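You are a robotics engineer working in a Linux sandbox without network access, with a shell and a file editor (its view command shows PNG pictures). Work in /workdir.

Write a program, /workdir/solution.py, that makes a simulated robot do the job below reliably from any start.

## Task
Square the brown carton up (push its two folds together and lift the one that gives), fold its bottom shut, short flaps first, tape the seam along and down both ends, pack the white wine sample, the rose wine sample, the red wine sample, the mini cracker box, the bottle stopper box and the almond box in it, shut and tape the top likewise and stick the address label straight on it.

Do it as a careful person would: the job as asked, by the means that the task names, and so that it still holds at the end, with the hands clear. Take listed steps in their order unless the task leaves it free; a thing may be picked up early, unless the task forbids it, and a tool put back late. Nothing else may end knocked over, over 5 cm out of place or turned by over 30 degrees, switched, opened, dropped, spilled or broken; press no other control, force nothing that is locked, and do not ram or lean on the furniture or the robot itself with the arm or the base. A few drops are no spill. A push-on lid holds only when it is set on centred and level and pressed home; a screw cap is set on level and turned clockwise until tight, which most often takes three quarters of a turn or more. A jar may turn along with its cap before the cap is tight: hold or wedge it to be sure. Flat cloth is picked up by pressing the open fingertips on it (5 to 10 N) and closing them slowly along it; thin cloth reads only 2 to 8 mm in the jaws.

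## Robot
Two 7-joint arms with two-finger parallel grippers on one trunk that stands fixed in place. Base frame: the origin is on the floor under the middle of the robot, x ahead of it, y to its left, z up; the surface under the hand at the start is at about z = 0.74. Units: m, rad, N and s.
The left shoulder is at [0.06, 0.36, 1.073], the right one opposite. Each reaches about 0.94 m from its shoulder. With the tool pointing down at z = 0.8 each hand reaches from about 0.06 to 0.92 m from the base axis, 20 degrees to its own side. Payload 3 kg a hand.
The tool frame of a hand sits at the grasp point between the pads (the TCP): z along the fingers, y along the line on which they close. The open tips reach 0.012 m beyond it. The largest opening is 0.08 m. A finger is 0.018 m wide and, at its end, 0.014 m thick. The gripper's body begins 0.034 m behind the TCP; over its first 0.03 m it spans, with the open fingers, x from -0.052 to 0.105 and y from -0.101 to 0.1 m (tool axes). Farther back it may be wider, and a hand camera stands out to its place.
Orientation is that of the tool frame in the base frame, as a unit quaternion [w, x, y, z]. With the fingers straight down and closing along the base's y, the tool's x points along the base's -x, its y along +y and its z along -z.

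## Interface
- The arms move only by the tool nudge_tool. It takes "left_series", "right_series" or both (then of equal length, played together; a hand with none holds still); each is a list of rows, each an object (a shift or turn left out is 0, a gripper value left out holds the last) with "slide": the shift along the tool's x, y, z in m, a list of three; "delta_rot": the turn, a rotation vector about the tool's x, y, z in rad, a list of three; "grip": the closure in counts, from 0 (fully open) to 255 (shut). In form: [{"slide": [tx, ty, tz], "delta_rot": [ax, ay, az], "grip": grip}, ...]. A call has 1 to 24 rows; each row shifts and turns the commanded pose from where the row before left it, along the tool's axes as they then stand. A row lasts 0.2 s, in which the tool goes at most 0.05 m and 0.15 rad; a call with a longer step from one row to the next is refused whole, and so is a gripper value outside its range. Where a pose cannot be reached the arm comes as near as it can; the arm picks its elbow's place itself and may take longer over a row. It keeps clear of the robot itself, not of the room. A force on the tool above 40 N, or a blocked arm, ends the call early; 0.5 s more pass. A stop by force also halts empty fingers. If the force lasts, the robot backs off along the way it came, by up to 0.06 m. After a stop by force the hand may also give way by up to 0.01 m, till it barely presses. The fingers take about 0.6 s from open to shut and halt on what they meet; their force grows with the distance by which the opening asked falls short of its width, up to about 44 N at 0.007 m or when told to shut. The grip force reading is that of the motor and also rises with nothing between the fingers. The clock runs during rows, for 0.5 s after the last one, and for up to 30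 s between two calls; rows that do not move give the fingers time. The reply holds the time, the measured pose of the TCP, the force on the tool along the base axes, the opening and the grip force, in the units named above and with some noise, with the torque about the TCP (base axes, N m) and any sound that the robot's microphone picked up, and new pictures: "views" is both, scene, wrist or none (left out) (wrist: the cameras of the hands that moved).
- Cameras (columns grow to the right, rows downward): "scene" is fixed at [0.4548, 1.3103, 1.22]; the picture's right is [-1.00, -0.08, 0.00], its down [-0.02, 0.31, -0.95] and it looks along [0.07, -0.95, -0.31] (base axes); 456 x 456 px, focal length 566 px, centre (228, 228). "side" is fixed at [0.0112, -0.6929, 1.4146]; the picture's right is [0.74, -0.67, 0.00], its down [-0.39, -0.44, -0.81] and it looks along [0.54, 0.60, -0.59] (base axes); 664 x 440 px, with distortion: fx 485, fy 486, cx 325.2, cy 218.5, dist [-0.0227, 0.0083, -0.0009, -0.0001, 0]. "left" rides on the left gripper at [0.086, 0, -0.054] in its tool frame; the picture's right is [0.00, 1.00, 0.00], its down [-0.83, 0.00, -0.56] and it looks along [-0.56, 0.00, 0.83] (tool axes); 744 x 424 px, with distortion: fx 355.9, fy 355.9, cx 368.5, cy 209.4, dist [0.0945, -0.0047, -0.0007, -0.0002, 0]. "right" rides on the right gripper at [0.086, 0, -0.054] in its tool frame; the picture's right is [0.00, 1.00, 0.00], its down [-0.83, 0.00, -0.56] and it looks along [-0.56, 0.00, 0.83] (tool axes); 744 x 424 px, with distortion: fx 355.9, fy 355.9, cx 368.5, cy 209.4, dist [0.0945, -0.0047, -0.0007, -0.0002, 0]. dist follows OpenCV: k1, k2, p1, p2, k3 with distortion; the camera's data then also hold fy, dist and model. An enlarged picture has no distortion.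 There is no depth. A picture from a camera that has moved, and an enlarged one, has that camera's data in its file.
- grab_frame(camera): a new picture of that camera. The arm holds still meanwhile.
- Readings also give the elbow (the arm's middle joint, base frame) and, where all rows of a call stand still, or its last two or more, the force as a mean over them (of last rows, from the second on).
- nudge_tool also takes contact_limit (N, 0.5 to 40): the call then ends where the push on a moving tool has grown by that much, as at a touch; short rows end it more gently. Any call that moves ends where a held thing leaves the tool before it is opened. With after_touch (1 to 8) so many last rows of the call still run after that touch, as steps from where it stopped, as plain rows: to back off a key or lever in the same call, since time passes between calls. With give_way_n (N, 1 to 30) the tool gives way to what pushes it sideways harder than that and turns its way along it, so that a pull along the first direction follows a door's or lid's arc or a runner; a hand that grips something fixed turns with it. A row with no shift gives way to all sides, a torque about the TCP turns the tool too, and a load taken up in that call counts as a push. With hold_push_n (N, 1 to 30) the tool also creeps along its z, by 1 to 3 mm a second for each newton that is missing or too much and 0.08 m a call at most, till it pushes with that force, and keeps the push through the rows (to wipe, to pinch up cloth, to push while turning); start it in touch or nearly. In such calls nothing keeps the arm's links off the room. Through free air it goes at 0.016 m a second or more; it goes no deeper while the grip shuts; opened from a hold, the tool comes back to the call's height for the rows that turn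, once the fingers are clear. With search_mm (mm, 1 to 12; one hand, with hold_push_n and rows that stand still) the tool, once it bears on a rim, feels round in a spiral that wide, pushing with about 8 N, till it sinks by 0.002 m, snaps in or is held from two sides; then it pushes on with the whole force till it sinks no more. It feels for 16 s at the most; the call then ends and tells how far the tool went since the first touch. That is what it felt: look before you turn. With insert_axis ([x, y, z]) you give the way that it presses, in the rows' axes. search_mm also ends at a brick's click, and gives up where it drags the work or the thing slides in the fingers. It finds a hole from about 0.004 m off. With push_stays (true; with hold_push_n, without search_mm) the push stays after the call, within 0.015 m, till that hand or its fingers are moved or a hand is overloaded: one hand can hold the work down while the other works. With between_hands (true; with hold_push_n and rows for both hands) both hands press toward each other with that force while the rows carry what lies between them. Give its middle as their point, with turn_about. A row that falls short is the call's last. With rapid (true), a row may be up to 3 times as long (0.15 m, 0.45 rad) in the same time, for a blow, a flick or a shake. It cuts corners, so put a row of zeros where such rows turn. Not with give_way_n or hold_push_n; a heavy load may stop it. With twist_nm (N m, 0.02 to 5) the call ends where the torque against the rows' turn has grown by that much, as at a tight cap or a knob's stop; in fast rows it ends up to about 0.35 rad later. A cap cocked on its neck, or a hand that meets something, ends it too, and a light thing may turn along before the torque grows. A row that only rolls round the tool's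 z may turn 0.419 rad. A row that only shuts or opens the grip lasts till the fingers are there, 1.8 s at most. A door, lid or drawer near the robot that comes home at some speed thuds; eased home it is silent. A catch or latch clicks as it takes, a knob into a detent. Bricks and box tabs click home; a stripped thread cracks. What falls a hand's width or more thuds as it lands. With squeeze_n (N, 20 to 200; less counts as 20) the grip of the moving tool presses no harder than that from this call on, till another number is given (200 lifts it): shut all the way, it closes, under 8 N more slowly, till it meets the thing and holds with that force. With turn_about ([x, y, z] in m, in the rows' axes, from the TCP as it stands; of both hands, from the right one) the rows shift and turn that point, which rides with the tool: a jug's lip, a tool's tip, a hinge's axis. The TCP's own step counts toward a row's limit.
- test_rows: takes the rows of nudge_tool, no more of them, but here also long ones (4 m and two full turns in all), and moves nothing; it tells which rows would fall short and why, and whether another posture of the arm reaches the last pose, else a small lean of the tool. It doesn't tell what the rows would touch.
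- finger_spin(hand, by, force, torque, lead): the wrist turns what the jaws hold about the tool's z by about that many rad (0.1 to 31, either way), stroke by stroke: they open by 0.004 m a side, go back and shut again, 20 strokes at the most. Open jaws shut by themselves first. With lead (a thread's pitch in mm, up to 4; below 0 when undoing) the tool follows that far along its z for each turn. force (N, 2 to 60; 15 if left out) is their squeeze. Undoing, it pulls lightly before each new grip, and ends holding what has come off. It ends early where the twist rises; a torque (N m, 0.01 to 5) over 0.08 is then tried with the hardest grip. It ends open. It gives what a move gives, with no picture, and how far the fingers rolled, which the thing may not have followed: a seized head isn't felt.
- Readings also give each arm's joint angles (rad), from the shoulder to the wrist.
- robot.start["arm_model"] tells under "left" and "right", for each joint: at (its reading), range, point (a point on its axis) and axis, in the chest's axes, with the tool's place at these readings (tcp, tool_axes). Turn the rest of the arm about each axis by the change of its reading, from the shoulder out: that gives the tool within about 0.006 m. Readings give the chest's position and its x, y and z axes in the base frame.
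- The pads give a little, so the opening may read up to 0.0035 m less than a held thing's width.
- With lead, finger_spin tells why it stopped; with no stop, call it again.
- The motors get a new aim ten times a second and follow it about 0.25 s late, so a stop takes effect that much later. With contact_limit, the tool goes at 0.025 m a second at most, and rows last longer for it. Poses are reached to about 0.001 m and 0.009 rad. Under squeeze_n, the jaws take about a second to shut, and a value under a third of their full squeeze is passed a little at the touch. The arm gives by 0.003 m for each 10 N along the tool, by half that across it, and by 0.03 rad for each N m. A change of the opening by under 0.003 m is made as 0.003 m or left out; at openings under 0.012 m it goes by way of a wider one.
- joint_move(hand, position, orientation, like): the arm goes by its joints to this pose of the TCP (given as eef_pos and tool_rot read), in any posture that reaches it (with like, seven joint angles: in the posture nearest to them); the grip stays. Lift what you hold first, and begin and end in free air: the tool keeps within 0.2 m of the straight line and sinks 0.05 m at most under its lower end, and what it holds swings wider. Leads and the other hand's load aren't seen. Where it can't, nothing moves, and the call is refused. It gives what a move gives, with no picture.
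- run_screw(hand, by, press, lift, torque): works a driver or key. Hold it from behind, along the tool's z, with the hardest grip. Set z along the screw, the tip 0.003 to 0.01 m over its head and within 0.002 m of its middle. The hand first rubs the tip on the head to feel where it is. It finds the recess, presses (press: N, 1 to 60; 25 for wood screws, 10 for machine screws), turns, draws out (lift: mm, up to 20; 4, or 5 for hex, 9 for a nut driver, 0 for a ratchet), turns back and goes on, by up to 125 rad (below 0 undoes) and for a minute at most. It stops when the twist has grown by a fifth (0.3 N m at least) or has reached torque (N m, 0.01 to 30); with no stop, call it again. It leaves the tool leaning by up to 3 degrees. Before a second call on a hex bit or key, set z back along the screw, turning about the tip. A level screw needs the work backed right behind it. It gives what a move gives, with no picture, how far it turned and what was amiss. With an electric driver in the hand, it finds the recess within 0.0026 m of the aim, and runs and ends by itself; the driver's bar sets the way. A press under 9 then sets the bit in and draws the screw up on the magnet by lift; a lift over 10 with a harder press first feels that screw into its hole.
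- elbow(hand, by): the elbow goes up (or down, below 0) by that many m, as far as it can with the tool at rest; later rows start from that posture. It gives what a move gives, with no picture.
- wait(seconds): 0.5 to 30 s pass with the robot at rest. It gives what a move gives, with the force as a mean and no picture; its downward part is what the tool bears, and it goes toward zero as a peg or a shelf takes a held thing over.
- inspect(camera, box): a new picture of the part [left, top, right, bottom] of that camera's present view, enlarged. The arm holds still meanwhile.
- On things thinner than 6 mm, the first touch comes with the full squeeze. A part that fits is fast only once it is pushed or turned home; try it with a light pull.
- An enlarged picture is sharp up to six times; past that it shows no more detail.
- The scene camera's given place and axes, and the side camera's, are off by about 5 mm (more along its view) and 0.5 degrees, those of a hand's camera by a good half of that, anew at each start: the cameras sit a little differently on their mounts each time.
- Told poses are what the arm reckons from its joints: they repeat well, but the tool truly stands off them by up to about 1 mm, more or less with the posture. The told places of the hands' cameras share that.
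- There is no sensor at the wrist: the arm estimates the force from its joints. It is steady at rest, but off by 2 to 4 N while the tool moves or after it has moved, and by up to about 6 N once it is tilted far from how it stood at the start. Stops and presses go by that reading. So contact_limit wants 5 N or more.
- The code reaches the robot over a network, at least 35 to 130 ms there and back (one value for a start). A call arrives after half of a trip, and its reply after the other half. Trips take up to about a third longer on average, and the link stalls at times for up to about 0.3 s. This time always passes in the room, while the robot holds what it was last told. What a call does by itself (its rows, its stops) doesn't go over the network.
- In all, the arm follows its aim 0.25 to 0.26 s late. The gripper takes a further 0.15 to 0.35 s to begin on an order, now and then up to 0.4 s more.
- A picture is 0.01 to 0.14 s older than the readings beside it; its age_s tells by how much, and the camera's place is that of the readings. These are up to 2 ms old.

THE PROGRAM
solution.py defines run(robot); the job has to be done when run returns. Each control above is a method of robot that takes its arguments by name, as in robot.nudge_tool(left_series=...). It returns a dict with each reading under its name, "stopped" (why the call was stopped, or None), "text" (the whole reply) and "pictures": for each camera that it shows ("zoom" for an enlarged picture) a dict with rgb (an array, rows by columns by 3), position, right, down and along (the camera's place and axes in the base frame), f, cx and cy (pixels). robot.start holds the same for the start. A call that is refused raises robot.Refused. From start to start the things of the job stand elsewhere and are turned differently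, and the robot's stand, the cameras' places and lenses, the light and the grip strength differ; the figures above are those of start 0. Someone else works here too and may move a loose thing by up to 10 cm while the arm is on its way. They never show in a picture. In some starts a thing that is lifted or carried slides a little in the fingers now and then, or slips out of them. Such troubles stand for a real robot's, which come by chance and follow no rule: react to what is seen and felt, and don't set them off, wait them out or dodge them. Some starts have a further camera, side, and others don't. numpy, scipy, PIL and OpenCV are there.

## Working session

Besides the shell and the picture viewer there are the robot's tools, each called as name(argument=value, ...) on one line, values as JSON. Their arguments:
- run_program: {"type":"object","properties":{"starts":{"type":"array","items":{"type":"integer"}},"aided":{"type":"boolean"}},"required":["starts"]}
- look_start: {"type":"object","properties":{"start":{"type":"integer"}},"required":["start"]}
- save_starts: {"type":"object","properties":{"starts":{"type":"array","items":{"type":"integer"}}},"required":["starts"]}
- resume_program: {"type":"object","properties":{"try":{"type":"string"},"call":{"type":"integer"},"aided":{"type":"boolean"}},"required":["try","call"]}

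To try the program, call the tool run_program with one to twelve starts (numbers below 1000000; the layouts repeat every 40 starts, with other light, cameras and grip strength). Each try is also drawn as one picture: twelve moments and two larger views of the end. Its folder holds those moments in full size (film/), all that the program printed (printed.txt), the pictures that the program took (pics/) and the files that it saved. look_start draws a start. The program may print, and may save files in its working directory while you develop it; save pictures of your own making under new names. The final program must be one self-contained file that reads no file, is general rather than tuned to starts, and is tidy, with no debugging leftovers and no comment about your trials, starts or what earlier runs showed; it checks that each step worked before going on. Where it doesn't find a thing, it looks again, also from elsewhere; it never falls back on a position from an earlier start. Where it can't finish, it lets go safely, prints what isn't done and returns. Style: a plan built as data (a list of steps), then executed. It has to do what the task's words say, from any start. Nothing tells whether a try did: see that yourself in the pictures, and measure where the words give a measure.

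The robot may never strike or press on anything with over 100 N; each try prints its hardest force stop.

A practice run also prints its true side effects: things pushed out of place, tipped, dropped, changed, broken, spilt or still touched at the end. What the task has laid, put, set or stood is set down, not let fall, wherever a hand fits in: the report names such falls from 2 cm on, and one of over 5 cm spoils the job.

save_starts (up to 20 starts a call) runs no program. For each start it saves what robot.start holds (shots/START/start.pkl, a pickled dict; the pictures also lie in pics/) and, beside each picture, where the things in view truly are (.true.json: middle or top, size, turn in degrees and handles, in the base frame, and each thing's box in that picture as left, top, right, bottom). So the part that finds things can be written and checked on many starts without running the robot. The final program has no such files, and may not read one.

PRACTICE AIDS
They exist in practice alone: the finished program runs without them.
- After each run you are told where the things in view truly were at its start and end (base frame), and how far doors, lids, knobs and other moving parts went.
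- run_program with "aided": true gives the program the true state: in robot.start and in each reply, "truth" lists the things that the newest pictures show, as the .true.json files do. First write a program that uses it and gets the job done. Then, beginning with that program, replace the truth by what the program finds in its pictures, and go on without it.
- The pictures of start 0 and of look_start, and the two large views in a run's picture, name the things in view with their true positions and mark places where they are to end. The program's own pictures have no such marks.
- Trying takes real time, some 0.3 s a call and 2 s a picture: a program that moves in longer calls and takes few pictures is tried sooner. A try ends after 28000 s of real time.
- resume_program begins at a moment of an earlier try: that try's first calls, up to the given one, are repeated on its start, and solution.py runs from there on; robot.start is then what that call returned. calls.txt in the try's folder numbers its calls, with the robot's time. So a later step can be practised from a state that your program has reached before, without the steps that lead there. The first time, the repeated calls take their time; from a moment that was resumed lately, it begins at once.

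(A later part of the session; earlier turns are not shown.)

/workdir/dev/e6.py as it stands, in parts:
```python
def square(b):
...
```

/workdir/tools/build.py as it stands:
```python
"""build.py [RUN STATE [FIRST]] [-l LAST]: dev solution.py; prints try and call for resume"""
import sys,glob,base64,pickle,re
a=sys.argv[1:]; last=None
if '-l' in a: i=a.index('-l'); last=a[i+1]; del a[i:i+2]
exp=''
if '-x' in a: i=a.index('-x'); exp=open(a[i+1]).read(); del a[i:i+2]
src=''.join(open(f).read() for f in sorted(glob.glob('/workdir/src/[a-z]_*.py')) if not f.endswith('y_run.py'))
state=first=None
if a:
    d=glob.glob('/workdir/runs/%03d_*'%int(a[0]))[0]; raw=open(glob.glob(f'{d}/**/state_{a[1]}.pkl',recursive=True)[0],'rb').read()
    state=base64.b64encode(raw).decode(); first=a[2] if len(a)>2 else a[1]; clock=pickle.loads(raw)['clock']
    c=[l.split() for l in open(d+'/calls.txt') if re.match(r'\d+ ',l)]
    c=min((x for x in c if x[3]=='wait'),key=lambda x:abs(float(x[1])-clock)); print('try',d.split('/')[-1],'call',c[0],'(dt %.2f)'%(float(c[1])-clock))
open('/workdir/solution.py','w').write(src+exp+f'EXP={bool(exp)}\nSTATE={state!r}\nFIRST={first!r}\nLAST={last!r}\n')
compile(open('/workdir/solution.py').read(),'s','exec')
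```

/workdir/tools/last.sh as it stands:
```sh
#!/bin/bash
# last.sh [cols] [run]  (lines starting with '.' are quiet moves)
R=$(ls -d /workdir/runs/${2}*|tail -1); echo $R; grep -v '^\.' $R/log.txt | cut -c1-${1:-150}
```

```bash
cd /workdir && tools/last.sh 150 | grep -E '==|TROUBLE|COMF|Error|BOX|wine|box \[|lean|stopped|blocked' | tail -75
```

```text
     white wine sample [ 0.03  -0.025  0.764] 0.0 10
     white wine sample [ 0.072 -0.025  0.765] 0.0 0
BOX [0.5705 0.021  0.843 ] 0.0
     white wine sample [ 0.08  -0.026  0.765] 0.0 0
BOX [0.5705 0.021  0.843 ] 0.0
     white wine sample [ 0.08  -0.026  0.765] 0.0 0
BOX [0.5785 0.021  0.843 ] 0.0
== pack1
lean 0 [np.float64(0.45), np.float64(0.45)]
     white wine sample [ 0.064 -0.026  0.765] 0.0 0
     rose wine sample [-0.028 -0.025  0.764] 0.0 9
     white wine sample [ 0.073 -0.025  0.765] 0.0 0
     rose wine sample [-0.072 -0.026  0.765] 0.0 0
BOX [0.576 0.021 0.843] 0.0
     white wine sample [ 0.073 -0.025  0.765] 0.0 0
     rose wine sample [-0.082 -0.026  0.765] 0.0 0
BOX [0.576 0.021 0.843] 0.0
     white wine sample [ 0.081 -0.025  0.765] 0.0 0
     rose wine sample [-0.082 -0.026  0.765] 0.0 0
BOX [0.5735 0.021  0.843 ] 0.0
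== pack2
lean 0 [np.float64(0.45), np.float64(0.20788413863219413)]
     white wine sample [ 0.086 -0.025  0.765] 0.0 0
     rose wine sample [-0.076 -0.026  0.765] 0.0 0
     red wine sample [ 0.029 -0.027  0.764] 0.0 8
     white wine sample [ 0.09  -0.025  0.765] 0.0 0
     rose wine sample [-0.076 -0.026  0.765] 0.0 0
     red wine sample [ 0.054 -0.028  0.765] 0.0 0
BOX [0.5735 0.021  0.843 ] 0.0
     white wine sample [ 0.098 -0.025  0.765] 0.0 0
     rose wine sample [-0.076 -0.026  0.765] 0.0 0
     red wine sample [ 0.062 -0.027  0.765] 0.0 0
BOX [0.5735 0.021  0.843 ] 0.0
     white wine sample [ 0.098 -0.025  0.765] 0.0 0
     rose wine sample [-0.076 -0.026  0.765] 0.0 0
     red wine sample [ 0.062 -0.027  0.765] 0.0 0
BOX [0.5735 0.021  0.843 ] 0.0
== pack3
lean 0 [np.float64(0.45), np.float64(-54.56476242221064)]
     white wine sample [ 0.098 -0.025  0.765] 0.0 0
     rose wine sample [-0.076 -0.026  0.765] 0.0 0
     red wine sample [ 0.062 -0.027  0.765] 0.0 0
     mini cracker box [-0.029 -0.026  0.763] 0.0 9
     white wine sample [ 0.098 -0.025  0.765] 0.0 0
     rose wine sample [-0.086 -0.026  0.765] 0.0 0
     red wine sample [ 0.062 -0.027  0.765] 0.0 0
     mini cracker box [-0.048 -0.026  0.764] 0.0 0
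BOX [0.5735 0.021  0.843 ] 0.0
     white wine sample [ 0.098 -0.025  0.765] 0.0 0
     rose wine sample [-0.096 -0.026  0.765] 0.0 0
     red wine sample [ 0.062 -0.027  0.765] 0.0 0
     mini cracker box [-0.058 -0.026  0.764] 0.0 0
BOX [0.5735 0.021  0.843 ] 0.0
     white wine sample [ 0.098 -0.025  0.765] 0.0 0
     rose wine sample [-0.096 -0.026  0.765] 0.0 0
     red wine sample [ 0.062 -0.027  0.765] 0.0 0
     mini cracker box [-0.058 -0.026  0.764] 0.0 0
BOX [0.5735 0.021  0.843 ] 0.0
== pack4
lean 0 [np.float64(0.45), np.float64(0.45)]
     white wine sample [ 0.098 -0.025  0.765] 0.0 0
     rose wine sample [-0.096 -0.026  0.765] 0.0 0
     red wine sample [ 0.062 -0.027  0.765] 0.0 0
     mini cracker box [-0.058 -0.026  0.764] 0.0 0
     bottle stopper box [ 0.003 -0.027  0.76 ] 0.0 0
BOX [0.5735 0.021  0.843 ] 0.0
== pack5
lean 0 [np.float64(0.45), np.float64(0.45)]
     white wine sample [ 0.098 -0.025  0.765] 0.0 0
     rose wine sample [-0.096 -0.026  0.765] 0.0 0
     red wine sample [ 0.062 -0.027  0.765] 0.0 0
     mini cracker box [-0.058 -0.026  0.764] 0.0 0
     bottle stopper box [ 0.003 -0.027  0.76 ] 0.0 0
     almond box [ 0.001 -0.026  0.79 ] 0.0 0
BOX [0.5735 0.021  0.843 ] 0.0
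```

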